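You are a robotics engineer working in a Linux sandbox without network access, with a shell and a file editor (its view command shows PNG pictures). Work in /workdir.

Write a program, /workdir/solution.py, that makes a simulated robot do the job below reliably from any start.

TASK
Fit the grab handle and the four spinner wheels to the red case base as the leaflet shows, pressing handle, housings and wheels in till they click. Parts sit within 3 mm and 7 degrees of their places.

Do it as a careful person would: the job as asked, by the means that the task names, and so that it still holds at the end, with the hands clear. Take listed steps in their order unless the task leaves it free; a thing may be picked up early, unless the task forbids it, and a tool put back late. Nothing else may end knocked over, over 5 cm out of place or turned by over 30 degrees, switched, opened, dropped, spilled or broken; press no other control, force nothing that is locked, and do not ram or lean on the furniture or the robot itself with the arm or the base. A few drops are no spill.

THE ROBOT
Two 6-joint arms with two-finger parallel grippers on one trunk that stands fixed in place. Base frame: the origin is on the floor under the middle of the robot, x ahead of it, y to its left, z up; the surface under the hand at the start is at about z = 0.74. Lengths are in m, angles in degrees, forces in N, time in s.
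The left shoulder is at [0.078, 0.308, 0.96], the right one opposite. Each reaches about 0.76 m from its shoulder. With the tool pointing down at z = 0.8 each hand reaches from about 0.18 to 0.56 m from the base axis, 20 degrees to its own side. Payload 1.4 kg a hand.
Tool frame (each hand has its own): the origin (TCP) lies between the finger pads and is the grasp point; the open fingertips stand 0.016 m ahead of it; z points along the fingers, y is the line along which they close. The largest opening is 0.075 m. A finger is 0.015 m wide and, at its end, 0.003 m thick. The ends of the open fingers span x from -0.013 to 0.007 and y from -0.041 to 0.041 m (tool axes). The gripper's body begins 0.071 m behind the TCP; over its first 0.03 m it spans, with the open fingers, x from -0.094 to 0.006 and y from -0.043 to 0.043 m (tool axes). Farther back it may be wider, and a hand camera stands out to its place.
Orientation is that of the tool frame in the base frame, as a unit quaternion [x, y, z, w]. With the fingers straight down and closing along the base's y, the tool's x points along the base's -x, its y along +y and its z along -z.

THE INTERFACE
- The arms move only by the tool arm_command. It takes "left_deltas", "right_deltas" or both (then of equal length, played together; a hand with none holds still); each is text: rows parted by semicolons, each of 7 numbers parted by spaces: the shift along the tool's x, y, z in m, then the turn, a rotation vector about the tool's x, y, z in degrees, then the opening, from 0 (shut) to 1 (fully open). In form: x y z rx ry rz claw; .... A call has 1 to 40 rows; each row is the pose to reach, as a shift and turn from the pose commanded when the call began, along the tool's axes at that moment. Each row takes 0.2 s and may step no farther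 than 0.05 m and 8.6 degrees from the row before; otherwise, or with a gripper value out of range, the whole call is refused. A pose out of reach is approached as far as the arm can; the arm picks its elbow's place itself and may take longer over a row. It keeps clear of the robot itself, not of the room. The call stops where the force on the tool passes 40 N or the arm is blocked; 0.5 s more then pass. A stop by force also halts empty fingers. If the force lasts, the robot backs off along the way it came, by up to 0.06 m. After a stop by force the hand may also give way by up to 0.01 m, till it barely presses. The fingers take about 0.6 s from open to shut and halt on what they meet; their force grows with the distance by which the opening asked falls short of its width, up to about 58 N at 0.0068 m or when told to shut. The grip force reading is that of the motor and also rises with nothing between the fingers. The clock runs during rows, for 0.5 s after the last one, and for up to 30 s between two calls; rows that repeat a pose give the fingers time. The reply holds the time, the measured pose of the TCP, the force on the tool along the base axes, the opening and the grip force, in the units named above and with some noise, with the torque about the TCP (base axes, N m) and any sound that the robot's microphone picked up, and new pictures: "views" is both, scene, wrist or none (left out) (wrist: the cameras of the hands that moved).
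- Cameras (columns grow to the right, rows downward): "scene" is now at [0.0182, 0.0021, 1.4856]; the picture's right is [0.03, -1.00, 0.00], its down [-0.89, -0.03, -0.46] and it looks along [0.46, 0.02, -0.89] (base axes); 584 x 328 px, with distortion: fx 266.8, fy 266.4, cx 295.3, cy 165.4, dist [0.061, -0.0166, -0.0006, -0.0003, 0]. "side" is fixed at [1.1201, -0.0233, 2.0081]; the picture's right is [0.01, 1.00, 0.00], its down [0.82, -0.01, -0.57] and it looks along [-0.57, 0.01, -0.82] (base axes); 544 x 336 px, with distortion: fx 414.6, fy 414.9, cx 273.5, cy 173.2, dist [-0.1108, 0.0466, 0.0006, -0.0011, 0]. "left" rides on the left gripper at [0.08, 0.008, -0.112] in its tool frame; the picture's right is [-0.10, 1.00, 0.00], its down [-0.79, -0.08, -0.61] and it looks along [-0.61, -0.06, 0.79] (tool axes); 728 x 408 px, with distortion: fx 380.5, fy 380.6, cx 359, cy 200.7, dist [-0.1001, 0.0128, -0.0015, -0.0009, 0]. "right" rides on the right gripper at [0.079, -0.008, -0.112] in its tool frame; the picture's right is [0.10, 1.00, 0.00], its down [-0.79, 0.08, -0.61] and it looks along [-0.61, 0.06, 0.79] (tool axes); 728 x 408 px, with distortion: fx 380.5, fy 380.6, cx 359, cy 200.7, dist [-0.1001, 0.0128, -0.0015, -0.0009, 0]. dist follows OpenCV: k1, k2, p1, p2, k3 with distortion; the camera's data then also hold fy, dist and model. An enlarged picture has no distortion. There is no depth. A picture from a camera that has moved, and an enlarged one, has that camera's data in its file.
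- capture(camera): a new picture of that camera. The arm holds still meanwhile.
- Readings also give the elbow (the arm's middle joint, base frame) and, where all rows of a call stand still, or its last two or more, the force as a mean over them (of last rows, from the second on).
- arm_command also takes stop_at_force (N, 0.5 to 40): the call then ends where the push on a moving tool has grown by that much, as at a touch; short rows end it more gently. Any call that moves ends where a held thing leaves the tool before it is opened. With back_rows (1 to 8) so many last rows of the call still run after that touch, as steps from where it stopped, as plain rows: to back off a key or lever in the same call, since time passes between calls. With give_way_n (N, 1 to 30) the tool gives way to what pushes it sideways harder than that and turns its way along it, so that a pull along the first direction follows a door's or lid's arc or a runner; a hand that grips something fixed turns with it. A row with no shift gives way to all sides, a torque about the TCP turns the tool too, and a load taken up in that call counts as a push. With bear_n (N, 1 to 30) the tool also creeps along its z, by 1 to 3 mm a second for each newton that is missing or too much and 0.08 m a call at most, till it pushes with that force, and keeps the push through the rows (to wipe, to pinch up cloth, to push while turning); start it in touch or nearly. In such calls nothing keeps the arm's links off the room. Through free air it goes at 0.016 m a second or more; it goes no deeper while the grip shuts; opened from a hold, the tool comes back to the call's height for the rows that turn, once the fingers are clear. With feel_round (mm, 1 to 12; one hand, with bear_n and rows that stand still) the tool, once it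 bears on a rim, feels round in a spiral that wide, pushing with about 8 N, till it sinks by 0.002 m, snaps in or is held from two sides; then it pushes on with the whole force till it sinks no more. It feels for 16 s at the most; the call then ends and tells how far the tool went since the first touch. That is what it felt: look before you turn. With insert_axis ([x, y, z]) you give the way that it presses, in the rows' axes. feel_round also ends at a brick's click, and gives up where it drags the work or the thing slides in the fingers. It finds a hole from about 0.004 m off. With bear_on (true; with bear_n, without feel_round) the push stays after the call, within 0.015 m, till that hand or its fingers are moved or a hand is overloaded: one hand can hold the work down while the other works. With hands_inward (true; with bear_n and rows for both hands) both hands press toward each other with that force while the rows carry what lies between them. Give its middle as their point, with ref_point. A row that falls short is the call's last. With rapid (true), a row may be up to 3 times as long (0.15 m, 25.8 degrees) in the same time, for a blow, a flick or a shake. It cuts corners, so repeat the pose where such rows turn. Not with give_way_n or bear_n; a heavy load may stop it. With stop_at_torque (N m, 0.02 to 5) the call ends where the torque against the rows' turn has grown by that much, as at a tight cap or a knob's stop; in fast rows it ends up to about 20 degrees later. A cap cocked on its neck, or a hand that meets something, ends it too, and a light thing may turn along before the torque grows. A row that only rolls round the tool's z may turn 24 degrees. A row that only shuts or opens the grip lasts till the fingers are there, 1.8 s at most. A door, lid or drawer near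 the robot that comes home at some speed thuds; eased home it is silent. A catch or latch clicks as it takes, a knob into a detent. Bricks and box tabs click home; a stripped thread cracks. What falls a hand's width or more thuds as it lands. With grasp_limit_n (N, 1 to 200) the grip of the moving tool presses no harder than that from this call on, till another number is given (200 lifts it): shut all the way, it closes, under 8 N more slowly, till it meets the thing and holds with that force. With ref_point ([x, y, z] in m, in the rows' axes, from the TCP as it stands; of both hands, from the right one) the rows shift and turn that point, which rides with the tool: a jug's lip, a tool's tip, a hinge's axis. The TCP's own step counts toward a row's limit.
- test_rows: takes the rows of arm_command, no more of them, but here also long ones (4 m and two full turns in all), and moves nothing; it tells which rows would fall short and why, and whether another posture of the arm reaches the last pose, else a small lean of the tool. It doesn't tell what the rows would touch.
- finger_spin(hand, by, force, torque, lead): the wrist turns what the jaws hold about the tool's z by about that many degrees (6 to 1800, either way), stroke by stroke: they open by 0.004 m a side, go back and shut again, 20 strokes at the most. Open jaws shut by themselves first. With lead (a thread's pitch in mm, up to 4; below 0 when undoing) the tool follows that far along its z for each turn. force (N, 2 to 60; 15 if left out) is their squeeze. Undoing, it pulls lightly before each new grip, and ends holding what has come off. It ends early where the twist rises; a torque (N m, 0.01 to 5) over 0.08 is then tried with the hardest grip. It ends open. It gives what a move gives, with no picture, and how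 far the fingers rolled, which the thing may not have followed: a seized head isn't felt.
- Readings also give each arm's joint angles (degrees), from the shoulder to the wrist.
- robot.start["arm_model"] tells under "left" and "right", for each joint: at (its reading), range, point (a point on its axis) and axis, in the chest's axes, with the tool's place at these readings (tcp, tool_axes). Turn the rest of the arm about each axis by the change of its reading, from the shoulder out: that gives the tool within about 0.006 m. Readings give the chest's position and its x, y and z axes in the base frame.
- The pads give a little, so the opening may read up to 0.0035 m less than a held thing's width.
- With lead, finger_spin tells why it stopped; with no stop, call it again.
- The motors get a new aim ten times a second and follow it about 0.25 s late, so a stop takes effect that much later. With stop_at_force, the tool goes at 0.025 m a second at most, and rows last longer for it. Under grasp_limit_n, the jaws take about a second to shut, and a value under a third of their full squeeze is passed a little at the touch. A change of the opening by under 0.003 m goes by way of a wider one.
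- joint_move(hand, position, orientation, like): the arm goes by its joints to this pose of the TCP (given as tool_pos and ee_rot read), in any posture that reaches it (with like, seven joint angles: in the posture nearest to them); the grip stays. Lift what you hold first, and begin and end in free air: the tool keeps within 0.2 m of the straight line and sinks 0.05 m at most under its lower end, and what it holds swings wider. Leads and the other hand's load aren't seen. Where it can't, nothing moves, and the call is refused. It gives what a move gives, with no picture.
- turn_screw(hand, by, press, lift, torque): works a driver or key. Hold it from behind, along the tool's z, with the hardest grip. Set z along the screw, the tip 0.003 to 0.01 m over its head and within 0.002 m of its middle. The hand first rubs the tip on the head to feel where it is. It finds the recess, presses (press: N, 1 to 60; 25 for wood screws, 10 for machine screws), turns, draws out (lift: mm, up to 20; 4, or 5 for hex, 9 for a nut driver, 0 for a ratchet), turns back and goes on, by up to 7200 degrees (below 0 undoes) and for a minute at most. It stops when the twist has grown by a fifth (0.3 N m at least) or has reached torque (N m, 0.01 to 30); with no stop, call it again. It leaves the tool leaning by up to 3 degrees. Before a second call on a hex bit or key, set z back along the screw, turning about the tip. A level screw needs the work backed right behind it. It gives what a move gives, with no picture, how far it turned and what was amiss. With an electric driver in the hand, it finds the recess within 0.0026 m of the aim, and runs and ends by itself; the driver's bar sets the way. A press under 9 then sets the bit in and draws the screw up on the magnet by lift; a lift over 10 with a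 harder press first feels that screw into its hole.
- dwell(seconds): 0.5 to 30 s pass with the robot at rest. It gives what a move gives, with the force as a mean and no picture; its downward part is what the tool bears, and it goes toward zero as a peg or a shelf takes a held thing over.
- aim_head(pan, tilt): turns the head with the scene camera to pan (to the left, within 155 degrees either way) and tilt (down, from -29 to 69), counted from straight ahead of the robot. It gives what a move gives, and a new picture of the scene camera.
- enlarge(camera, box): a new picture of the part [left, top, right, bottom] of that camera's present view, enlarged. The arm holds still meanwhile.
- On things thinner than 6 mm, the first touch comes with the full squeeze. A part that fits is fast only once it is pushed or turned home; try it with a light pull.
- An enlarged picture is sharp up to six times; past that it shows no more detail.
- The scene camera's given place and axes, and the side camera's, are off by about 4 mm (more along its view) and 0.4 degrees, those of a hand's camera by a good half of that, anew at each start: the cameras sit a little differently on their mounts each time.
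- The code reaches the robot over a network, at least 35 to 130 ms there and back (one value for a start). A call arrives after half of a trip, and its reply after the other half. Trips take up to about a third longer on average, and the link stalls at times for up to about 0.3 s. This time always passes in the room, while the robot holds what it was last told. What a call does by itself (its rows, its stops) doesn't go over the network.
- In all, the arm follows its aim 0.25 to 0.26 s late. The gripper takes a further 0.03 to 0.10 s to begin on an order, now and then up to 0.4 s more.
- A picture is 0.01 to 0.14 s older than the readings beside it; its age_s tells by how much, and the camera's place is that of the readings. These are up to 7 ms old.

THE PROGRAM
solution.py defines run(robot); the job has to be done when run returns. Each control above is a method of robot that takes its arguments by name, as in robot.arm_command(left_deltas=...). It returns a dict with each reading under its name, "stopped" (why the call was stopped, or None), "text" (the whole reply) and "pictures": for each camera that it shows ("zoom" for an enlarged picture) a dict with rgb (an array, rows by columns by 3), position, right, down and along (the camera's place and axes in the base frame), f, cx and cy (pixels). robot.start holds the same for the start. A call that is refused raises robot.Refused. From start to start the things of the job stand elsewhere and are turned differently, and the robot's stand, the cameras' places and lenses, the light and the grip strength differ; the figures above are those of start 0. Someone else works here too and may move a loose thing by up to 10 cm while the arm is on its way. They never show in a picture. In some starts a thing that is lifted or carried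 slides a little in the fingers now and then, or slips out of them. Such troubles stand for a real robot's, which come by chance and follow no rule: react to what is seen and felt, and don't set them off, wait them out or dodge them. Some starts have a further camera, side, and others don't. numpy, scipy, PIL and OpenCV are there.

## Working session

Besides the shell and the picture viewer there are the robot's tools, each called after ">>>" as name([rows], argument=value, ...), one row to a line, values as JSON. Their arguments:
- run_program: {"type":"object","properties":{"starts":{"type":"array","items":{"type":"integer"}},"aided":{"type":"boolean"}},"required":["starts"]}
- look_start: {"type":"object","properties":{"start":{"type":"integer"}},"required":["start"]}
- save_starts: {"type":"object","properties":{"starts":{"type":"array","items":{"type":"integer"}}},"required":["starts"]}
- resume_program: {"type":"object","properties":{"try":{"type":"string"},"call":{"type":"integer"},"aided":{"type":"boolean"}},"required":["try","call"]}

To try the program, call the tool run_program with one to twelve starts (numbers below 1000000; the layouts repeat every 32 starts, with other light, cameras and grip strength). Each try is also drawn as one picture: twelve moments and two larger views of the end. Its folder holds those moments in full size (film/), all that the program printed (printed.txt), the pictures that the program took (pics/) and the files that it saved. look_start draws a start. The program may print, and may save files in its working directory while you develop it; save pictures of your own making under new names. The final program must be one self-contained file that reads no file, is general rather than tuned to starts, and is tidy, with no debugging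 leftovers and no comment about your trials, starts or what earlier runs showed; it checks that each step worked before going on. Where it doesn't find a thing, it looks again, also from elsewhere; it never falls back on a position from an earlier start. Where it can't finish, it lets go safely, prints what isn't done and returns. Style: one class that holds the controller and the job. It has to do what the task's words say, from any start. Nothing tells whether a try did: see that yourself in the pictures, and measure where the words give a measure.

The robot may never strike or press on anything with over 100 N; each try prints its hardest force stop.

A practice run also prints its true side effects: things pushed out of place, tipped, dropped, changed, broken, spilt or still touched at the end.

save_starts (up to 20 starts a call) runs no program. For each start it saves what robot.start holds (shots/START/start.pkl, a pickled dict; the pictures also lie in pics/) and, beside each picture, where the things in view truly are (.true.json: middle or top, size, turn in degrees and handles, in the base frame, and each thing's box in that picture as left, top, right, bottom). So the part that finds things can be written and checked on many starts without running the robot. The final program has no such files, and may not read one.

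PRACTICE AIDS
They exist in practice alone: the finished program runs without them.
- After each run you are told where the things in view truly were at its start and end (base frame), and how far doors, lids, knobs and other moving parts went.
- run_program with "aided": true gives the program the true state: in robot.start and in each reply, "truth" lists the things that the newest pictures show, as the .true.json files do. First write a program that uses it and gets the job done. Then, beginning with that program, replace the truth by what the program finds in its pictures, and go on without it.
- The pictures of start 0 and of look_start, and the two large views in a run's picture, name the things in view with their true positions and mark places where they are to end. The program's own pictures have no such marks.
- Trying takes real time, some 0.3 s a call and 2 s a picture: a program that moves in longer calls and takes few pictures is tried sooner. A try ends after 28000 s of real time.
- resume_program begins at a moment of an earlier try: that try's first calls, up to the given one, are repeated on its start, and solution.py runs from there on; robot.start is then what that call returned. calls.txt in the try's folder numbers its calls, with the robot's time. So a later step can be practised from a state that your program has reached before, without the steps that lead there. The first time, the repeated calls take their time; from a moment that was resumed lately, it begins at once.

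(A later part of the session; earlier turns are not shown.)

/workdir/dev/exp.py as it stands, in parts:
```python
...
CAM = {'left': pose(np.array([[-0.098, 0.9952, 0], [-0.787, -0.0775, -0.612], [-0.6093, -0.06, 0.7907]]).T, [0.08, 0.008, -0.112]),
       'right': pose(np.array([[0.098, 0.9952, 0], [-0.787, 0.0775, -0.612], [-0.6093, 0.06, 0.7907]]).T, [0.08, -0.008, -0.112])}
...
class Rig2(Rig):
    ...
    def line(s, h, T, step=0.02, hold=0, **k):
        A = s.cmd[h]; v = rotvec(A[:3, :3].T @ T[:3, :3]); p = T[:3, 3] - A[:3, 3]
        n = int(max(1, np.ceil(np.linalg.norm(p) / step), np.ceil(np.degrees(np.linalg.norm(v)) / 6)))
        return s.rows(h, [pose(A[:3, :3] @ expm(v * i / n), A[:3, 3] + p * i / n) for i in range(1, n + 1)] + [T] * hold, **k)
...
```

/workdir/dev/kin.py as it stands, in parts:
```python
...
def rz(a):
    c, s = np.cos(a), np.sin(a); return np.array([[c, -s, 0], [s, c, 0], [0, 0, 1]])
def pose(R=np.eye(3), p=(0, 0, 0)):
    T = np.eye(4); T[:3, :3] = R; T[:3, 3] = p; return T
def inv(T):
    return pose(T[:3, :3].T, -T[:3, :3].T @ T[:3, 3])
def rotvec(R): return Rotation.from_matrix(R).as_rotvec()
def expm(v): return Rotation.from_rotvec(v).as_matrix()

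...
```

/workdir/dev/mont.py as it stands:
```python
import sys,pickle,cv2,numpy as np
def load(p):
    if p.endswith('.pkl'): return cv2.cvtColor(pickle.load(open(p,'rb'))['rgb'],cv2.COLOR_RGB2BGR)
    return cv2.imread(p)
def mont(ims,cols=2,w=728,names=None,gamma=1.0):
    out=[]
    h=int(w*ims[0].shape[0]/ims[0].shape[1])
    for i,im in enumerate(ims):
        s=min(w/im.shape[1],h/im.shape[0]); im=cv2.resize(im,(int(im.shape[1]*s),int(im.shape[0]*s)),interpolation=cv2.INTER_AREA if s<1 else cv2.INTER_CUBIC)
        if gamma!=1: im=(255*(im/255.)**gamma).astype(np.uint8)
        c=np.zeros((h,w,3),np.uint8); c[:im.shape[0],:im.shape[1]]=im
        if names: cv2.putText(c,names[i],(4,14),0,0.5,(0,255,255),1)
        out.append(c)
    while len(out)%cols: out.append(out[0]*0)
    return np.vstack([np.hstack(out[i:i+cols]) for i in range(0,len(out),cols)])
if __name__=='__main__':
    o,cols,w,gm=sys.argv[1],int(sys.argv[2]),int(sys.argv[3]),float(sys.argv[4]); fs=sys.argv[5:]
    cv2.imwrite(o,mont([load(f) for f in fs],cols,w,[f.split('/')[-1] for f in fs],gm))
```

View /workdir/pics/m.png

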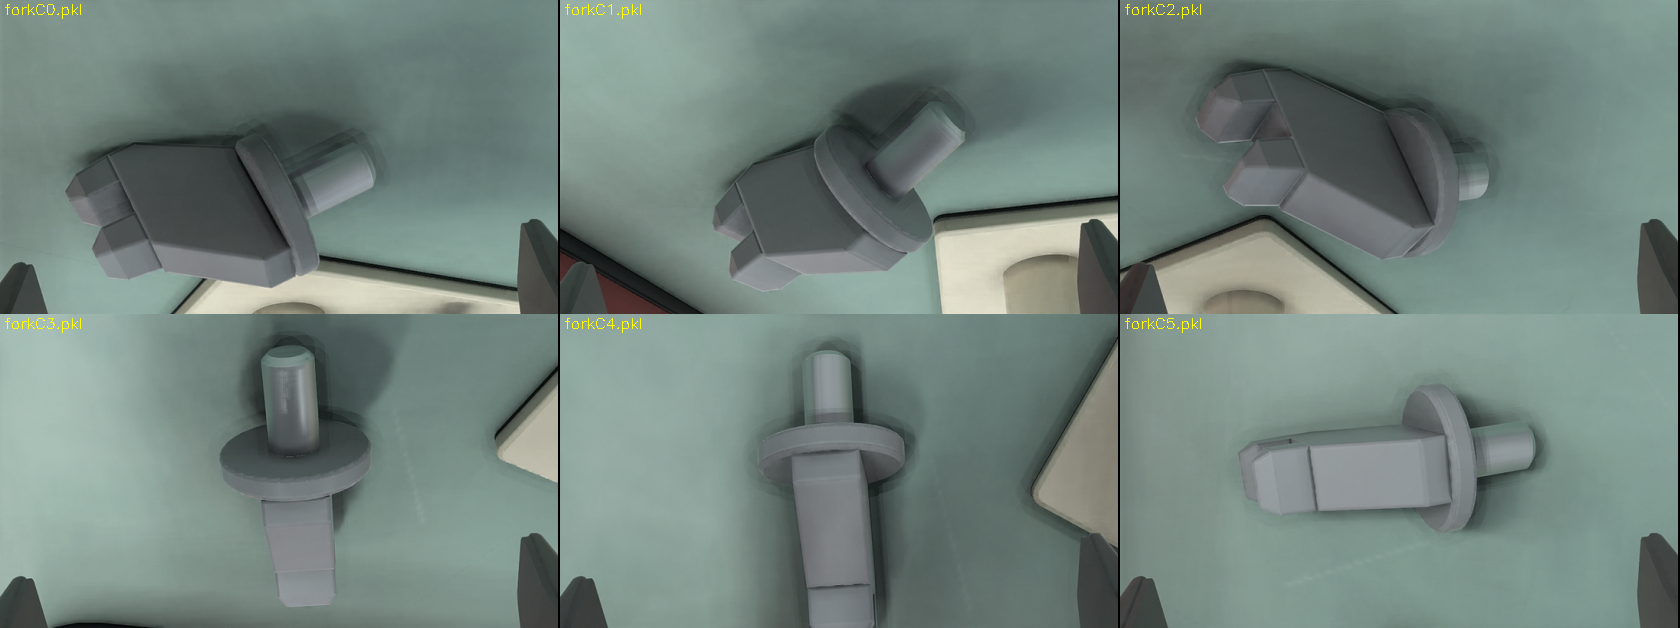

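View /workdir/pics/m2.png

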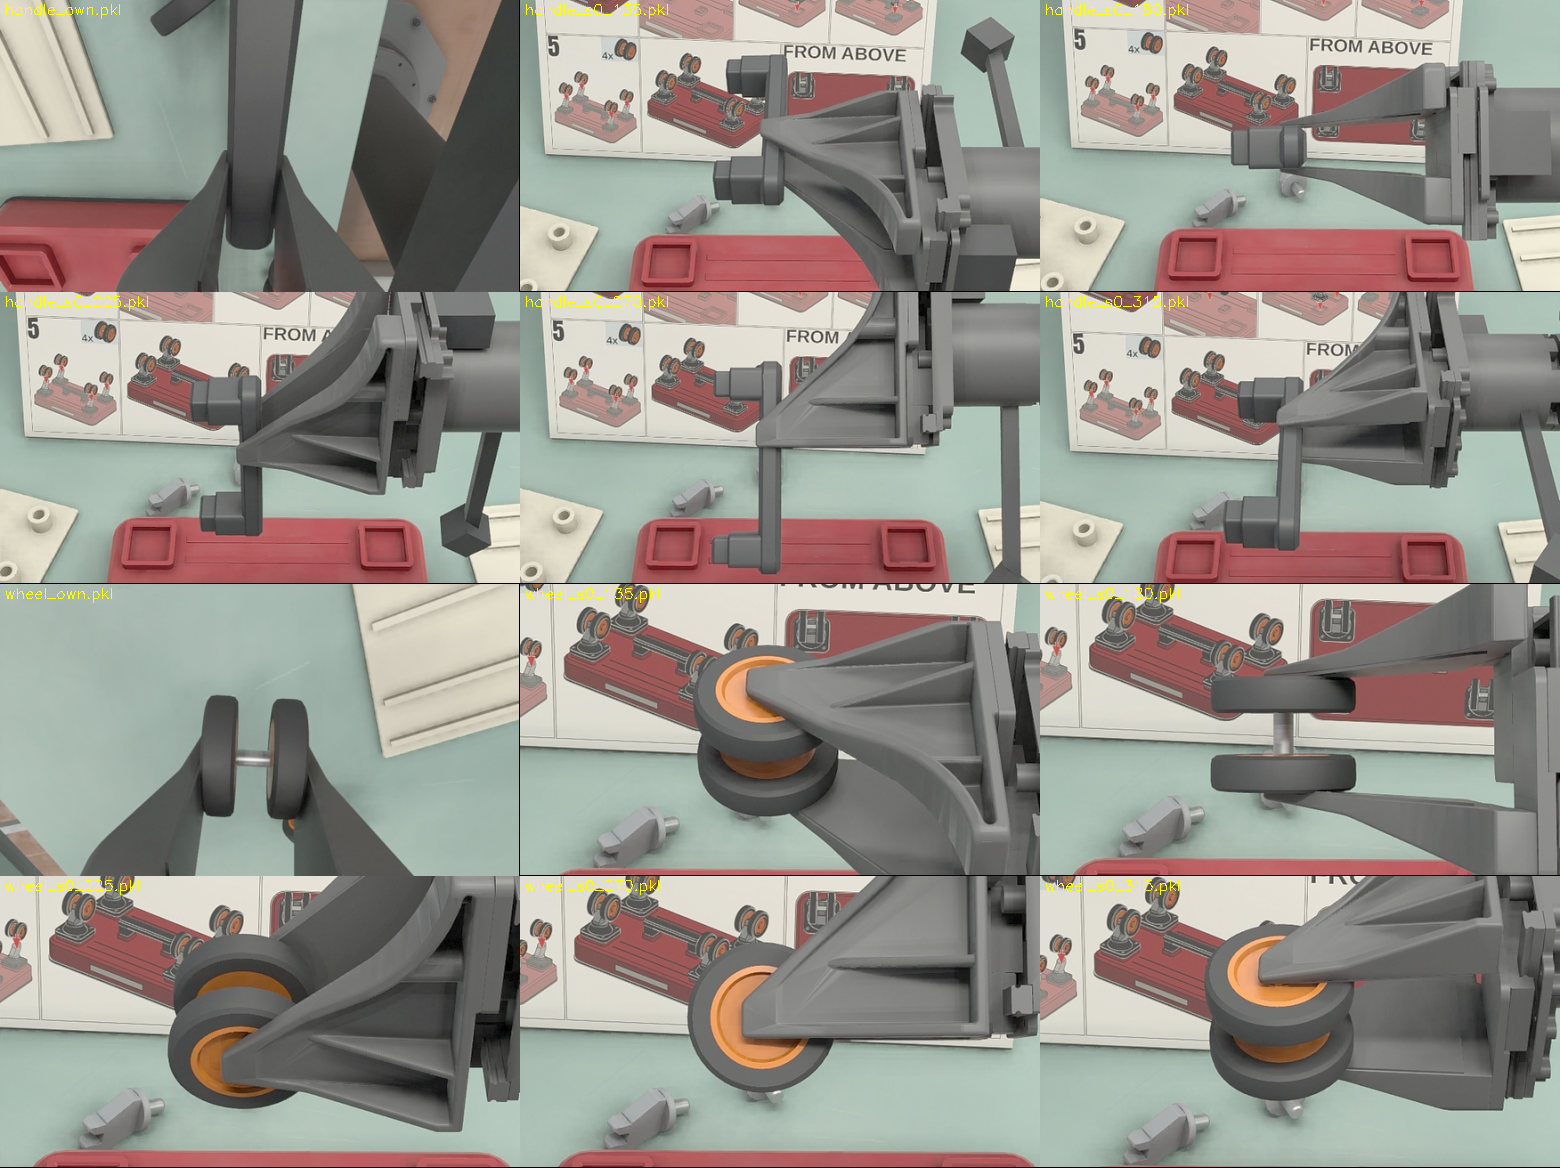

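```bash
cd /workdir; cat > /tmp/g.py <<'EOF'
import sys; sys.path.insert(0,'dev')
from mont import *
def crop(f,x0,y0,x1,y1,s):
    im=load(f)[y0:y1,x0:x1]; im=cv2.resize(im,None,fx=s,fy=s,interpolation=cv2.INTER_CUBIC); im=(255*(im/255.)**0.65).astype(np.uint8)
    for x in range((x0+9)//10*10,x1,10):
        cv2.line(im,(int((x-x0+.5)*s),0),(int((x-x0+.5)*s),8),(0,0,255),1)
        if x%20==0: cv2.putText(im,str(x),(int((x-x0)*s)-10,20),0,.35,(255,0,0),1)
    for y in range((y0+9)//10*10,y1,10):
        cv2.line(im,(0,int((y-y0+.5)*s)),(8,int((y-y0+.5)*s)),(0,0,255),1)
        if y%20==0: cv2.putText(im,str(y),(10,int((y-y0)*s)+4),0,.35,(255,0,0),1)
    return im
R='runs/005_start0/'
a=[crop(R+'handle_s0_270.pkl',195,67,315,327,3),crop('runs/004_start0/hous_s0_90.pkl',230,50,360,310,3),crop(R+'handle_s0_180.pkl',200,130,320,195,4),crop(R+'wheel_s0_180.pkl',180,95,360,245,2.66)]
c=np.zeros((780,480,3),np.uint8); c[:260]=a[2]; c[300:300+a[3].shape[0],:a[3].shape[1]]=a[3]
cv2.imwrite('pics/m.png',np.hstack([a[0],a[1],c]))
cv2.imwrite('pics/m2.png',mont([load(R+f) for f in ['left_pose03.pkl','left_pose05.pkl','right_pose02.pkl','left_stair0_00.pkl']],2,728))
EOF
python3 /tmp/g.py
```

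```text
(no output)
```

View /workdir/pics/m.png

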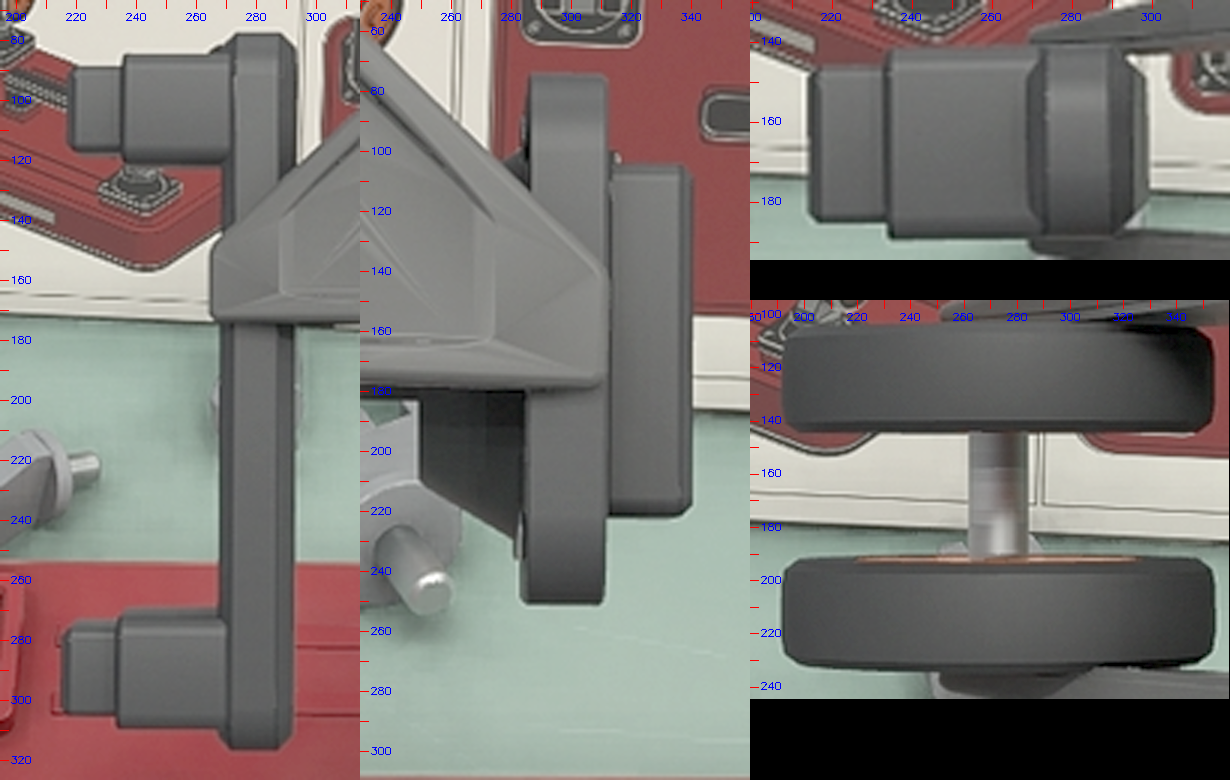

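View /workdir/pics/m2.png

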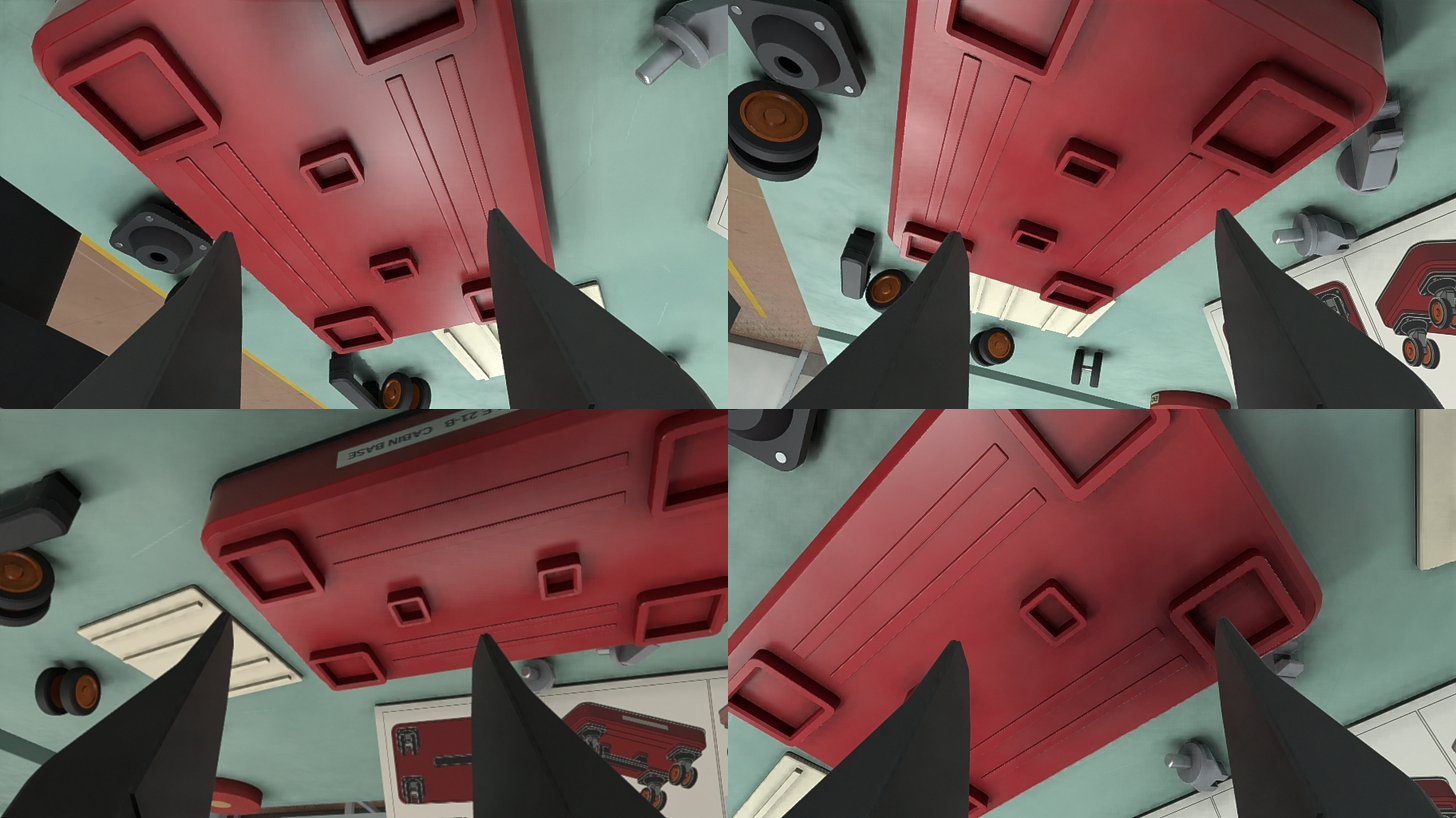

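```bash
cd /workdir
cat > dev/vis.py <<'EOF'
import cv2
import numpy as np
from scipy.ndimage import gaussian_filter1d
from kin import *

GREY, RED, ORANGE, ANY = range(4)

def unit(v):
    return v / np.maximum(np.linalg.norm(v, axis=-1, keepdims=True), 1e-12)
def apply(T, points):
    return points @ T[:3, :3].T + T[:3, 3]
def nudge(T, twist):
    """T shifted and turned in its own axes."""
    return T @ pose(expm(twist[3:]), twist[:3])
def twist_to(A, B):
    D = inv(A) @ B
    return np.r_[D[:3, 3], rotvec(D[:3, :3])]

def oblong(z, width, depth, radius=0.0, x=0.0, y=0.0, steps=4):
    """A ring: a rectangle with round corners, in mm."""
    turn = np.arange(4)[:, None] * np.pi / 2 + (np.linspace(0, np.pi / 2, steps + 1) if radius else np.zeros(1))
    corner = np.array([[1, 1], [-1, 1], [-1, -1], [1, -1]]) * [width / 2 - radius, depth / 2 - radius] + [x, y]
    flat = (corner[:, None] + radius * np.dstack([np.cos(turn), np.sin(turn)])).reshape(-1, 2)
    return np.c_[flat, np.full(len(flat), z)]

def circle(z, diameter, x=0.0, y=0.0, steps=32):
    turn = np.arange(steps) * 2 * np.pi / steps
    return np.c_[x + diameter / 2 * np.cos(turn), y + diameter / 2 * np.sin(turn), np.full(steps, z)]

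def loft(rings, colours=GREY, rooted=False, axes=np.eye(3)):
    """Triangles and edges of the skin over a row of rings. A rooted skin grows out of another one."""
    P = np.array(rings) @ axes.T / 1000
    Q = np.roll(P, -1, axis=1)
    k, n = P.shape[:2]
    side = unit(np.cross(Q[1:] - P[:-1], P[1:] - Q[:-1]))
    caps = unit(np.cross(P, Q).sum(axis=1))
    normal = np.concatenate([np.tile(caps[0] * (1 if rooted else -1), (1, n, 1)), side, np.tile(caps[-1], (1, n, 1))])
    colour = np.broadcast_to(np.array(colours)[..., None], (k + 1, n))
    faces = [np.stack([P[:-1], Q[:-1], Q[1:]], axis=2), np.stack([P[:-1], Q[1:], P[1:]], axis=2),
             np.stack([np.tile(P[-1, 0], (n - 2, 1)), P[-1, 1:-1], P[-1, 2:]], axis=1)]
    if not rooted:
        faces.append(np.stack([np.tile(P[0, 0], (n - 2, 1)), P[0, 2:], P[0, 1:-1]], axis=1))
    root = np.zeros((k, n, 1)); root[0] = rooted
    around = np.dstack([P, Q, normal[1:], normal[:-1], colour[1:], colour[:-1], root])
    upward = np.dstack([P[:-1], P[1:], np.roll(side, 1, axis=1), side, colour[1:-1], colour[1:-1], root[1:]])
    return np.vstack([f.reshape(-1, 3, 3) for f in faces]), np.vstack([around.reshape(-1, 15), upward.reshape(-1, 15)])

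class Shape:
    """Triangles, and edges as rows of: start, end, the normals and colours to the left and right, rooted."""
    def __init__(self, *skins):
        self.faces = np.vstack([s[0] for s in skins])
        self.edges = np.vstack([s[1] for s in skins])
    def placed(self, T):
        e = self.edges
        return apply(T, self.faces), np.c_[apply(T, e[:, :3]), apply(T, e[:, 3:6]), e[:, 6:9] @ T[:3, :3].T, e[:, 9:12] @ T[:3, :3].T, e[:, 12:]]

def hidden(points, faces, slack=2e-4):
    """Which points lie behind a face, all in a camera's axes."""
    normal = unit(np.cross(faces[:, 1] - faces[:, 0], faces[:, 2] - faces[:, 0]))
    offset = np.sum(normal * faces[:, 0], axis=1)
    front = offset < -1e-6
    faces, points = faces[front], points.astype(np.float32)
    behind = points @ normal[front].T.astype(np.float32) < (offset[front] - slack).astype(np.float32)
    for i in range(3):
        behind &= points @ np.cross(faces[:, i], faces[:, i - 1]).T.astype(np.float32) >= 0
    return behind.any(axis=1)

class View:
    def __init__(self, pic, tint=None):
        rgb = np.asarray(pic['rgb'])
        self.K = np.array([[pic['f'], 0, pic['cx']], [0, pic.get('fy', pic['f']), pic['cy']], [0, 0, 1.0]])
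        if 'dist' in pic:
            rgb = cv2.undistort(rgb, self.K, np.asarray(pic['dist'], float))
        U, _, V = np.linalg.svd(np.array([pic['right'], pic['down'], pic['along']]).T)
        self.T = pose(U @ V, pic['position'])
        self.rgb = rgb
        self.size = np.array(rgb.shape[1::-1])
        log = np.log(cv2.GaussianBlur(rgb.astype(np.float32), (0, 0), 0.6) + 25)
        r, g, b = cv2.split(log)
        self.tone = cv2.merge([0.35 * r + 0.5 * g + 0.15 * b, 1.3 * (r - g), 0.7 * (b - g)])
        self.kinds = None
    def project(self, P):
        return P[..., :2] / P[..., 2:] * self.K[[0, 1], [0, 1]] + self.K[:2, 2]
    def ray(self, uv):
        uv = np.asarray(uv, float)
        return np.concatenate([(uv - self.K[:2, 2]) / self.K[[0, 1], [0, 1]], np.ones(uv.shape[:-1] + (1,))], axis=-1)

    def samples(self, shape, T, screens=(), spacing=5.0, most=900):
        """Points on the visible edges of a shape at T (camera axes): edge number and share along it."""
        faces, e = shape.placed(T)
        A, B = e[:, :3], e[:, 3:6]
        sight = -unit(A + B)
        left, right = np.sum(e[:, 6:9] * sight, axis=1) > 0, np.sum(e[:, 9:12] * sight, axis=1) > 0
        sharp = (np.sum(e[:, 6:9] * e[:, 9:12], axis=1) < 0.9) | (e[:, 12] != e[:, 13])
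        outline = (left != right) & (e[:, 14] == 0)
        use = np.flatnonzero((outline | left & right & sharp) & (np.maximum(A[:, 2], B[:, 2]) > 0.03))
        depth = np.maximum(np.minimum(A[use, 2], B[use, 2]), 0.08)
        length = np.linalg.norm(np.cross(B[use] - A[use], sight[use]), axis=1) * self.K[0, 0] / depth
        ends = np.cumsum(length)
        at = np.arange(spacing / 2, ends[-1], spacing) if len(use) else np.zeros(0)
        k = np.searchsorted(ends, at)
        edge, share = use[k], 1 - (ends[k] - at) / length[k]
        P = A[edge] + share[:, None] * (B - A)[edge]
        uv = self.project(P)
        keep = np.flatnonzero((P[:, 2] > 0.03) & np.all((uv > 3) & (uv < self.size - 4), axis=1))
        keep = keep[np.unique(np.linspace(0, len(keep) - 1, min(len(keep), int(1.5 * most))).astype(int))]
        keep = keep[~hidden(P[keep], np.vstack([faces, *screens]))]
        edge, share = edge[keep], share[keep]
        colours = np.c_[np.where(left, e[:, 12], ANY), np.where(right, e[:, 13], ANY)][edge].astype(int)
        return edge, share, colours, outline[edge]

    def lines(self, shape, T, edge, share):
        """Where the samples show, the normals there (to the edge's right face), and their shift per twist."""
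        A, B = shape.edges[edge, :3], shape.edges[edge, 3:6]
        X = A + share[:, None] * (B - A)
        P = apply(T, X)
        uv = self.project(P)
        along = unit(self.project(P + 1e-4 * unit(B - A) @ T[:3, :3].T) - uv)
        normal = np.c_[-along[:, 1], along[:, 0]]
        slope = np.c_[normal, -np.sum(normal * P[:, :2], axis=1) / P[:, 2]] * self.K[0, 0] / P[:, 2:] @ T[:3, :3]
        return uv, normal, np.c_[slope, np.cross(X, slope)]

    def evidence(self, uv, normal, colours, reach):
        """For each sample, how strongly an edge shows at each step along its normal."""
        steps = np.arange(-reach - 3, reach + 4, dtype=np.float32)
        tangent = np.c_[-normal[:, 1], normal[:, 0]]
        grid = (uv[:, None] + steps[None, :, None] * normal[:, None]).astype(np.float32)
        strips = [cv2.remap(self.tone, grid + np.float32(t * tangent[:, None]), None, cv2.INTER_LINEAR, borderMode=cv2.BORDER_REPLICATE) for t in (-2, 0, 2)]
        tone = sum(strips) / 3
        rise = np.linalg.norm(tone[:, 2:] - tone[:, :-2], axis=2)
        skew = np.linalg.norm(strips[2] - strips[0], axis=2)[:, 1:-1] / 2
        a, b, c = rise[:, 1:-3], rise[:, 2:-2], rise[:, 3:-1]
        clear = np.maximum(b - 0.8 * skew[:, 2:-2] - 0.5 * np.minimum(rise[:, :-4], rise[:, 4:]) - 0.008, 0)
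        strength = (b > a) & (b >= c)
        strength = strength * clear / (clear + 0.04)
        if self.kinds is not None:
            kinds = cv2.remap(self.kinds, grid, None, cv2.INTER_LINEAR, borderMode=cv2.BORDER_REPLICATE)
            rows = np.arange(len(uv))
            strength = strength * kinds[rows, :-6, colours[:, 0]] * kinds[rows, 6:, colours[:, 1]]
        place = steps[3:-3] + np.clip(0.5 * (a - c) / np.minimum(a - 2 * b + c, -1e-6), -0.5, 0.5)
        return strength.astype(np.float32), place.astype(np.float32)

def settle(J, strength, place, starts, mean, prior, blurs):
    """From each start, the twist that lays the samples on the edges; the best one with its information."""
    n, width = strength.shape
    reach, rows = width // 2, np.arange(n)
    JJ = (J[:, :, None] * J[:, None, :]).reshape(n, 36)
    worth = min(1.0, 60.0 / n)
    twists = starts
    for blur in blurs:
        mass = gaussian_filter1d(strength, blur, axis=1, mode='constant') * (2.507 * blur)
        aim = gaussian_filter1d(strength * place, blur, axis=1, mode='constant') * (2.507 * blur) / np.maximum(mass, 1e-6)
        trust = mass / (mass + 0.25)
        for _ in range(4):
            at = np.clip(np.rint(twists @ J.T).astype(int) + reach, 0, width - 1)
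            weight = trust[rows, at] * (worth / (0.5 * blur) ** 2)
            H = (weight @ JJ).reshape(-1, 6, 6)
            twists = np.linalg.solve(H + prior, ((weight * aim[rows, at]) @ J + prior @ mean)[..., None])[..., 0]
        at = np.clip(np.rint(twists @ J.T).astype(int) + reach, 0, width - 1)
        miss = (twists @ J.T - aim[rows, at]) / blur
        support = (trust[rows, at] * np.exp(-0.5 * np.minimum(miss ** 2, 9))).mean(axis=1)
        score = 150 * support - 0.5 * np.sum((twists - mean) @ prior * (twists - mean), axis=1)
        order = np.argsort(-score)[:max(8, len(twists) // 2)]
        twists, H, support = twists[order], H[order], support[order]
    return twists[0], H[0], support[0]

def fit(view, shape, guess, spread, screens=(), passes=3):
    """Pose of a shape in the camera's axes, given a guess and its covariance in the shape's own axes."""
    rng = np.random.default_rng(0)
    prior, root = np.linalg.inv(spread), np.linalg.cholesky(spread)
    T, H, support, count = guess, np.zeros((6, 6)), 0.0, 0
    for k in range(passes):
        edge, share, colours, _ = view.samples(shape, T, screens)
        count = len(edge)
        if count < 12:
            return guess, np.zeros((6, 6)), 0.0, count
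        uv, normal, J = view.lines(shape, T, edge, share)
        scatter = max(np.sqrt(np.mean(np.sum((J @ root) ** 2, axis=1))), 1e-3)
        wide = min(scatter, 30.0) if k == 0 else min(scatter, 4.0) if k < passes - 1 else min(scatter, 1.5)
        starts = rng.normal(size=(int(12 + 12 * wide), 6)) @ root.T * (wide / scatter)
        starts[0] = 0
        blurs = [b for b in (7.0, 4.0, 2.2) if b < 0.8 * wide] + [1.3, 0.9]
        strength, place = view.evidence(uv, normal, colours, int(3 * wide + 5))
        twist, H, support = settle(J, strength, place, starts, twist_to(T, guess), prior, blurs)
        T = nudge(T, twist)
    return T, H, support, count

def draw(view, shape, T, screens=(), im=None, scale=1, colour=(0, 255, 255)):
    if im is None:
        im = cv2.resize(cv2.cvtColor(view.rgb, cv2.COLOR_RGB2BGR), None, fx=scale, fy=scale, interpolation=cv2.INTER_CUBIC)
    edge, share, _, _ = view.samples(shape, T, screens, spacing=3.0, most=4000)
    uv = view.lines(shape, T, edge, share)[0]
    for p in np.rint((uv + 0.5) * scale - 0.5).astype(int):
        im[p[1], p[0]] = colour
    return im
EOF
cat > dev/models.py <<'EOF'
from vis import *
BASE = dict(L=300, W=190, r=22, foot=5, ch=4, chz=4, top=44, sx=115, sy=60, so=47, si=37, sh=9, sr=5, sc=1.0, sf=0, hx=45, hox=23, hoy=27, hix=15, hiy=19, hr=3, hh=9, ry1=44, ry2=62, rl=160, rw=6, rh=0.6)
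def base(p):
    g = type('P', (), p); top = g.top
    skins = [loft([oblong(0, 302, 192, g.r + 1, steps=6), oblong(g.foot, 302, 192, g.r + 1, steps=6)]),
             loft([oblong(g.foot, g.L, g.W, g.r, steps=6), oblong(top - g.chz, g.L, g.W, g.r, steps=6), oblong(top, g.L - 2 * g.ch, g.W - 2 * g.ch, g.r - g.ch, steps=6)], RED, True)]
    def socket(x, y, ox, oy, ix, iy, h, r):
        return loft([oblong(top, ox, oy, r, x, y), oblong(top + h, ox, oy, r, x, y), oblong(top + h, ix + 2 * g.sc, iy + 2 * g.sc, 0.3, x, y), oblong(top + h - g.sc, ix, iy, 0.3, x, y), oblong(top + 0.05, ix, iy, 0.3, x, y)], RED, True)
    for a in (-1, 1):
        skins.append(socket(a * g.hx, 0, g.hox, g.hoy, g.hix, g.hiy, g.hh, g.hr))
        for b in (-1, 1):
            skins.append(socket(a * g.sx, b * g.sy, g.so, g.so, g.si, g.si, g.sh, g.sr))
        for y in (g.ry1, g.ry2):
            skins.append(loft([oblong(top, g.rl, g.rw, 0, 0, a * y), oblong(top + g.rh, g.rl, g.rw, 0, 0, a * y)], RED, True))
    return Shape(*skins)

def fingers(width, pad=0.0):
    """Both fingers in the tool frame."""
    skins = []
    for s in (1, -1):
        rings = []
        for z, back, front, thick in ((-71, -88, 7, 27), (-40, -60, 7, 17), (-2, -22, 7, 7), (16, -6, 5, 3)):
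            rings.append(oblong(z + pad * (z > 0), front - back + 2 * pad, thick + 2 * pad, 0, (front + back) / 2, s * (500 * width + thick / 2)))
        skins.append(loft(rings))
    return Shape(*skins)
EOF
cat > /tmp/t1.py <<'EOF'
import sys,time,pickle; sys.path.insert(0,'/workdir/dev')
from models import *; from mont import mont
from exp import CAM
R='runs/005_start0/'
B=base(BASE); TB=pose(rz(np.radians(-90)),(0.413,-0.001,0.74))
p=pickle.load(open(R+'base_scene.pkl','rb')); v=View(p)
t=time.time(); T,H,s,n=fit(v,B,inv(v.T)@TB,np.diag(np.r_[[.006]*3,[.01]*3]**2)); print(time.time()-t,s,n,twist_to(TB,v.T@T))
cv2.imwrite('pics/m.png',draw(v,B,T,scale=3))
EOF
python3 /tmp/t1.py
```

```text
0.05559849739074707 0.35281571722745375 1166 [ 0.00093077  0.00820963 -0.00531771 -0.0162693   0.00289978 -0.00409061]
```

View /workdir/pics/m.png

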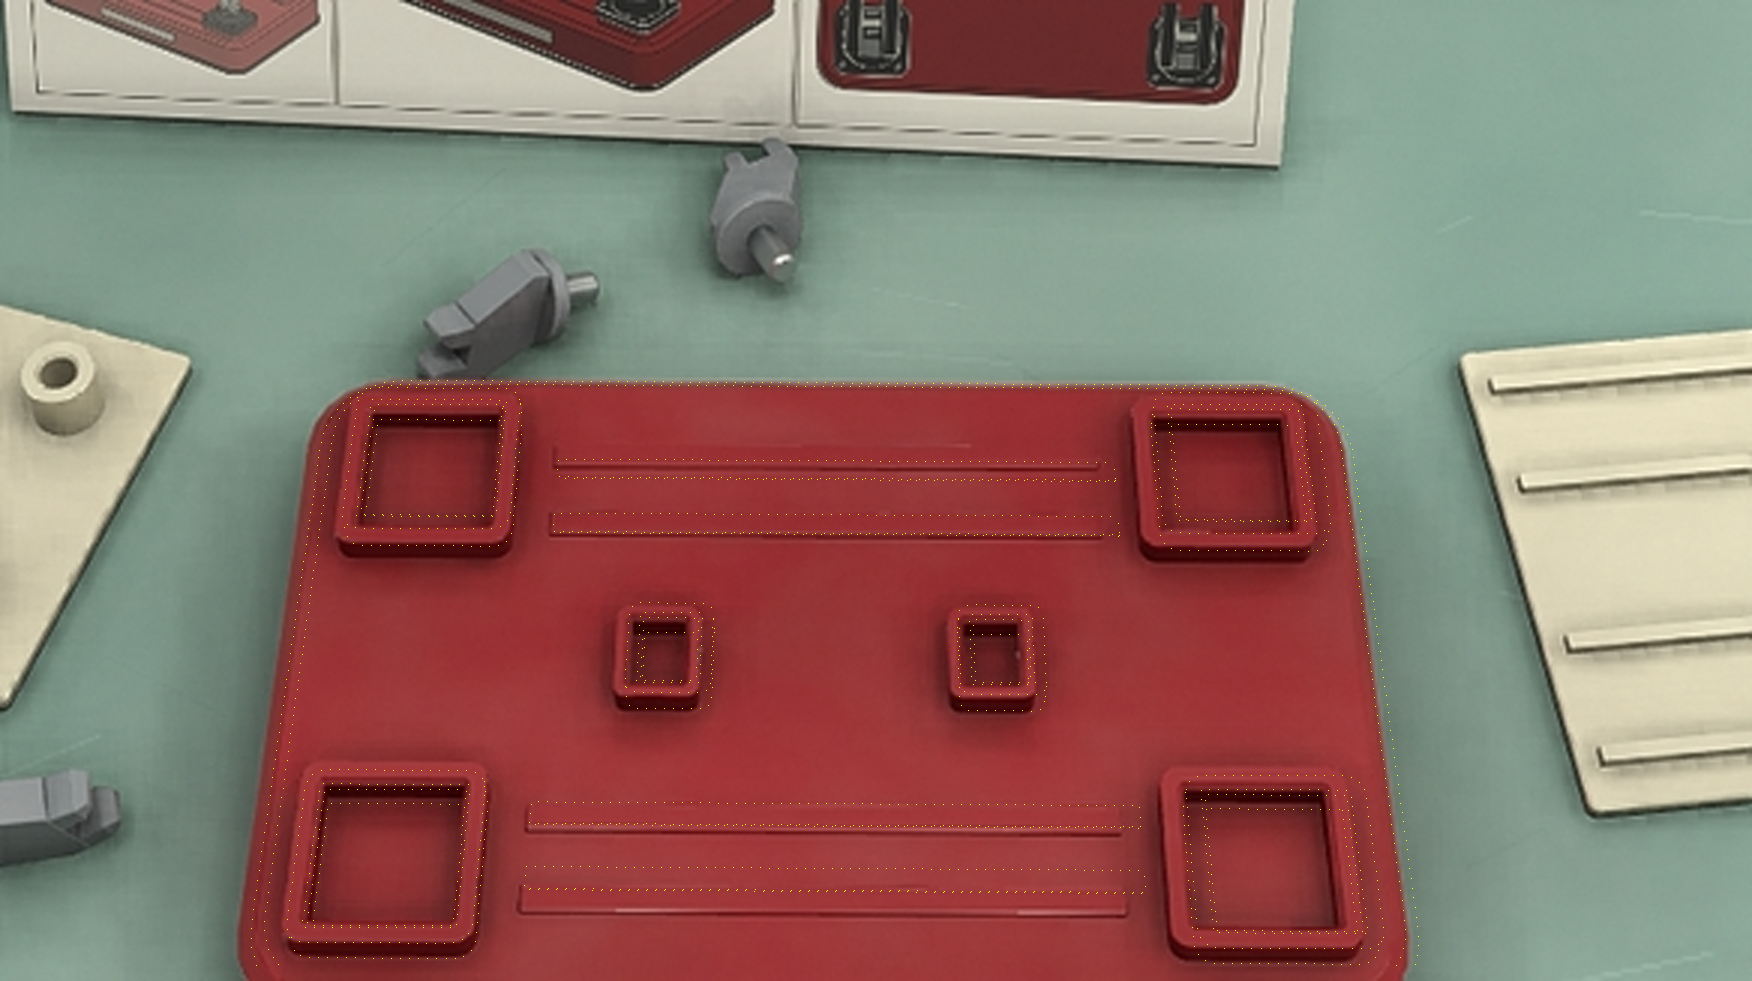

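```bash
cd /workdir; cat > /tmp/t1.py <<'EOF'
import sys,time,pickle; sys.path.insert(0,'/workdir/dev')
from models import *
np.set_printoptions(precision=1,suppress=True,linewidth=150)
R='runs/005_start0/'
TB=pose(rz(np.radians(-90)),(0.413,-0.001,0.74))
p=pickle.load(open(R+'base_scene.pkl','rb')); v=View(p)
def bp(pts,z):
    r=v.ray((np.array(pts)+.5)/3-.5)@v.T[:3,:3].T; o=v.T[:3,3]
    return apply(inv(TB),o+r*((0.74+z-o[2])/r[:,2:]))[:,:2]*1000
for pts in ([(319,781),(471,783),(459,925),(301,922)],[(1181,788),(1330,790),(1346,932),(1192,930)],[(368,413),(504,415),(494,531),(355,528)],[(1150,417),(1285,419),(1299,534),(1162,532)],[(632,620),(690,621),(686,686),(627,685)],[(961,622),(1020,623),(1023,688),(963,687)],[(285,930),(488,770),(400,762),(400,944)],[(614,680),(704,620),(660,604),(660,698)]):
    P=bp(pts,.053); print(P.ravel(),P.mean(0))
print(bp([(553,468),(1100,470),(550,536),(1106,540),(552,514),(527,831),(1121,836),(520,913),(1126,916)],.044).ravel())
print(bp([(270,700),(1378,700),(800,382)],.040).ravel())
EOF
python3 /tmp/t1.py
```

```text
[-133.2  -32.3  -93.7  -32.8  -93.6  -71.  -133.3  -70.3] [-113.4  -51.6]
[ 90.7 -34.  129.3 -34.5 129.  -72.6  90.4 -72.1] [109.8 -53.3]
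[-132.4   80.2  -93.5   79.6  -93.4   41.8 -132.    42.7] [-112.8   61.1]
[ 90.9  79.1 129.3  78.5 129.3  41.1  91.5  41.7] [110.3  60.1]
[-54.   14.4 -38.3  14.1 -38.7  -5.1 -54.4  -4.9] [-46.3   4.6]
[35.  13.9 51.  13.6 50.9 -5.6 35.  -5.4] [43.   4.1]
[-137.1  -72.3  -89.5  -29.2 -112.7  -27.  -107.9  -75.9] [-111.8  -51.1]
[-58.   -3.4 -34.5  14.4 -46.6  19.3 -45.5  -8.6] [-46.1   5.4]
[-79.3  67.7  76.5  67.2 -78.8  45.6  76.8  44.5 -78.7  52.6 -79.2 -41.8  75.2 -43.  -79.4 -63.9  75.1 -64.5]
[-151.6   -2.6  147.6   -2.2   -9.2   99.5]
```

```bash
cd /workdir; cat > dev/bundle.py <<'EOF'
from models import *
def bundle(build, par, free, views, Ts, screens, iters=8, win=(4,3,2.5,2,1.5,1.2,1.2,1.2), refit=None, sig=1.0, verbose=True):
    par=dict(par); p0=np.array([par[k] for k in free],float)
    for it in range(iters):
        S=build(par); Sd=[build({**par,k:par[k]+0.02}) for k in free]; m=len(free)
        A=np.eye(m)/sig**2; b=(p0-np.array([par[k] for k in free]))/sig**2; keep=[]; w_=win[min(it,len(win)-1)]; tot=[]
        for i,v in enumerate(views):
            if refit is not None and it in (0,2,4): Ts[i]=fit(v,S,Ts[i],refit,screens[i],passes=2)[0]
            e,sh,col,_=v.samples(S,Ts[i],screens[i],spacing=3.0,most=1500)
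            uv,nr,J=v.lines(S,Ts[i],e,sh)
            G=np.array([np.sum((v.lines(s,Ts[i],e,sh)[0]-uv)*nr,1)/0.02 for s in Sd]).T
            st,pl=v.evidence(uv,nr,col,10)
            k=np.argmax(st*np.exp(-.5*(pl/w_)**2),1); r=pl[np.arange(len(k)),k]; w=(st[np.arange(len(k)),k]*np.exp(-.5*(r/w_)**2))
            tot.append(w.mean())
            Hpp=J.T@(J*w[:,None])+np.diag([1e4]*3+[1e2]*3); Hpg=J.T@(G*w[:,None]); Hi=np.linalg.inv(Hpp); gp=J.T@(w*r)
            A+=G.T@(G*w[:,None])-Hpg.T@Hi@Hpg; b+=G.T@(w*r)-Hpg.T@Hi@gp; keep.append((Hi,gp,Hpg))
        d=np.linalg.solve(A,b)
        for k,x in zip(free,d): par[k]+=x
        for i,(Hi,gp,Hpg) in enumerate(keep): Ts[i]=nudge(Ts[i],Hi@(gp-Hpg@d))
    if verbose:
        print('support',np.round(tot,2)); print({k:round(float(par[k]),2) for k in free}); print('sd',np.round(np.sqrt(np.diag(np.linalg.inv(A))),2))
    return par
def toolT(p,h): return pose(Rotation.from_quat(p['read'][h+'_ee_rot']).as_matrix(),p['read'][h+'_tool_pos'])
def fscreen(p,h,pad=2.0):
    from exp import CAM
    return [apply(inv(CAM[h]),fingers(p['read'][h+'_width'],pad).faces)]
def cov(t,r): return np.diag(np.r_[[t]*3,[np.radians(r)]*3]**2)
def about(T,pivot,t,r):
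    """covariance in the object's axes for a camera-frame error that turns about pivot (camera frame)"""
    c=apply(inv(T),np.array(pivot,float)); K=np.cross(np.eye(3),c)
    M=np.block([[np.eye(3),K],[np.zeros((3,3)),np.eye(3)]])
    return M@cov(t,r)@M.T
EOF
cat > /tmp/t2.py <<'EOF'
import sys,time,pickle,glob; sys.path.insert(0,'/workdir/dev')
from bundle import *; from mont import mont
np.set_printoptions(precision=3,suppress=True,linewidth=150)
R='runs/005_start0/'
BASE.update(sx=112,sy=56.5,so=48,si=36.8,sc=.9,hox=23.5,hoy=27.5,hix=14.5,hiy=18.2,rl=155,ry1=47,ry2=65,rw=7)
B=base(BASE); TB=pose(rz(np.radians(-90)),(0.413,-0.001,0.74))
V=[];Ts=[];Sc=[];names=[]
for f in sorted(glob.glob(R+'*_pose*.pkl')):
    h=f.split('/')[-1].split('_')[0]; p=pickle.load(open(f,'rb')); v=View(p); sc=fscreen(p,h); G=inv(v.T)@TB
    T,H,s,n=fit(v,B,G,about(G,[0,0,-0.05],.004,2.5),sc,passes=4)
    print(f[-16:],'%.2f'%s,n,twist_to(v.T,TB@inv(T))*np.r_[[1000]*3,[57.3]*3])
    if s>0.33: V.append(v);Ts.append(T);Sc.append(sc)
free=[k for k in BASE if k not in('L','top','sf')]
par=bundle(base,BASE,free,V,Ts,Sc,refit=cov(.001,.5))
B=base(par)
cv2.imwrite('pics/m.png',mont([draw(V[i],B,Ts[i],Sc[i]) for i in (2,5,len(V)-3,len(V)-8)],2,728))
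EOF
python3 /tmp/t2.py
```

```text
/left_pose00.pkl 0.44 986 [ 0.817 -7.451  6.117  0.361 -2.338 -0.669]
/left_pose01.pkl 0.37 936 [ 8.367 -3.746  3.78   2.455 -1.128  0.831]
/left_pose02.pkl 0.41 1010 [ 1.071 -8.78   4.57   0.086 -2.153 -1.141]
/left_pose03.pkl 0.38 975 [ 2.13  -7.37   0.892 -0.496 -1.251 -1.912]
/left_pose04.pkl 0.41 1131 [-0.699  0.459  4.13   0.589  1.282  1.091]
/left_pose05.pkl 0.37 1063 [ 2.112 -2.73   0.013  1.035 -0.658 -1.252]
/left_pose06.pkl 0.43 1066 [ 8.188 -2.553 -0.381  1.733 -0.626 -1.169]
/left_pose07.pkl 0.49 1060 [ 6.769  0.463  1.991  1.946 -0.799 -0.636]
/left_pose08.pkl 0.42 1129 [4.553 1.99  5.475 1.5   0.817 0.698]
/left_pose09.pkl 0.44 1124 [ 7.737 -1.553  4.242  2.052  0.363  1.085]
/left_pose10.pkl 0.41 1115 [-0.027  1.762  8.612  1.146  1.89   2.387]
/left_pose11.pkl 0.43 1012 [ 3.911 -1.949  1.71   0.535 -1.439 -1.351]
/left_pose12.pkl 0.40 1125 [-1.792  0.529 10.549  0.312  2.415  2.014]
/left_pose13.pkl 0.39 931 [ 4.549 -4.893  1.505  1.492 -1.476 -0.9  ]
/left_pose14.pkl 0.35 944 [ 4.478 -5.093  1.866  1.323 -0.009  1.455]
/left_pose15.pkl 0.43 1142 [2.927 1.545 3.79  1.428 0.298 0.175]
/left_pose16.pkl 0.38 1039 [ 1.6   -4.266  0.602  0.573 -0.656 -1.444]
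/left_pose17.pkl 0.39 1099 [ 6.494 -0.631  7.691  2.452  0.272  1.933]
/left_pose18.pkl 0.37 946 [ 1.698 -7.175  1.592  0.016 -1.592 -1.54 ]
/left_pose19.pkl 0.46 1002 [ 4.345  0.666  1.842  1.939 -0.494 -0.686]
/left_pose20.pkl 0.41 1096 [-0.816 -0.65  11.992 -0.011  2.154  2.421]
/left_pose21.pkl 0.43 1117 [-0.5    2.756  2.494  0.627  0.927  0.035]
right_pose00.pkl 0.34 1072 [ 6.026 -0.513 -4.414  0.624 -1.097  1.051]
right_pose01.pkl 0.36 1001 [ 2.065 -0.098 -2.025  0.045 -0.308  1.356]
right_pose02.pkl 0.42 1157 [ 4.242  3.224  0.197 -0.039 -1.346  0.773]
right_pose03.pkl 0.36 1110 [ 5.223 -0.248 -1.503 -0.644 -0.603  1.041]
right_pose04.pkl 0.41 1129 [ 2.943  1.717 -0.898 -0.125 -0.746  0.679]
right_pose05.pkl 0.38 1048 [ 4.769  2.357 -2.447  0.452 -0.56   1.335]
right_pose06.pkl 0.39 1154 [ 5.248  1.883  0.508 -0.265 -1.285  0.767]
right_pose07.pkl 0.36 1140 [ 2.115  0.317 -2.672 -0.668 -0.311  1.144]
right_pose08.pkl 0.41 996 [ 5.395  3.003 -2.504  0.564 -0.516  1.258]
right_pose09.pkl 0.38 918 [ 3.158  3.51  -2.376  0.559 -0.976  0.785]
right_pose10.pkl 0.38 1106 [ 3.154  1.33   0.087 -0.535 -0.921  1.007]
right_pose11.pkl 0.43 903 [ 6.096  1.58  -2.287  0.823 -1.408  1.133]
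right_pose12.pkl 0.39 1017 [ 2.684  1.186 -3.967  0.575 -0.442  1.349]
right_pose13.pkl 0.36 1014 [ 5.006 -0.384 -3.164  0.486 -0.778  1.326]
right_pose14.pkl 0.43 954 [ 1.653  2.405 -3.071  0.551 -0.321  1.141]
right_pose15.pkl 0.34 1032 [ 2.363  0.018 -1.9   -0.716 -0.565  0.749]
right_pose16.pkl 0.41 1117 [ 4.151  2.002 -1.937  0.271 -1.099  0.973]
right_pose17.pkl 0.37 1010 [ 4.064  3.41  -2.727  0.715 -0.693  1.37 ]
right_pose18.pkl 0.43 1079 [ 0.442  0.273 -0.943 -0.19  -0.821  0.714]
right_pose19.pkl 0.41 1011 [ 3.524  2.208 -2.594  0.507 -0.537  1.484]
right_pose20.pkl 0.35 1166 [ 4.77  -0.322 -0.594 -0.934 -1.004  1.046]
right_pose21.pkl 0.38 918 [ 1.592 -0.412 -1.485  0.245 -0.067  1.528]
support [0.76 0.72 0.75 0.76 0.73 0.75 0.77 0.78 0.73 0.72 0.76 0.74 0.78 0.74 0.77 0.74 0.72 0.74 0.76 0.76 0.74 0.76 0.68 0.66 0.68 0.76 0.7  0.66 0.68
 0.76 0.66 0.69 0.74 0.72 0.7  0.73 0.71 0.75 0.7  0.64 0.65 0.65 0.76 0.7 ]
{'W': 190.1, 'r': 22.17, 'foot': 5.68, 'ch': 5.05, 'chz': 5.99, 'sx': 112.1, 'sy': 57.05, 'so': 48.89, 'si': 36.69, 'sh': 8.65, 'sr': 5.34, 'sc': 1.54, 'hx': 45.05, 'hox': 22.86, 'hoy': 26.78, 'hix': 14.52, 'hiy': 18.51, 'hr': 3.42, 'hh': 8.69, 'ry1': 44.57, 'ry2': 65.61, 'rl': 156.42, 'rw': 7.33, 'rh': 0.01}
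sd [0.02 0.05 0.05 0.01 0.02 0.01 0.01 0.01 0.01 0.01 0.05 0.01 0.01 0.03 0.03 0.03 0.03 0.07 0.02 0.01 0.01 0.05 0.01 0.01]
```

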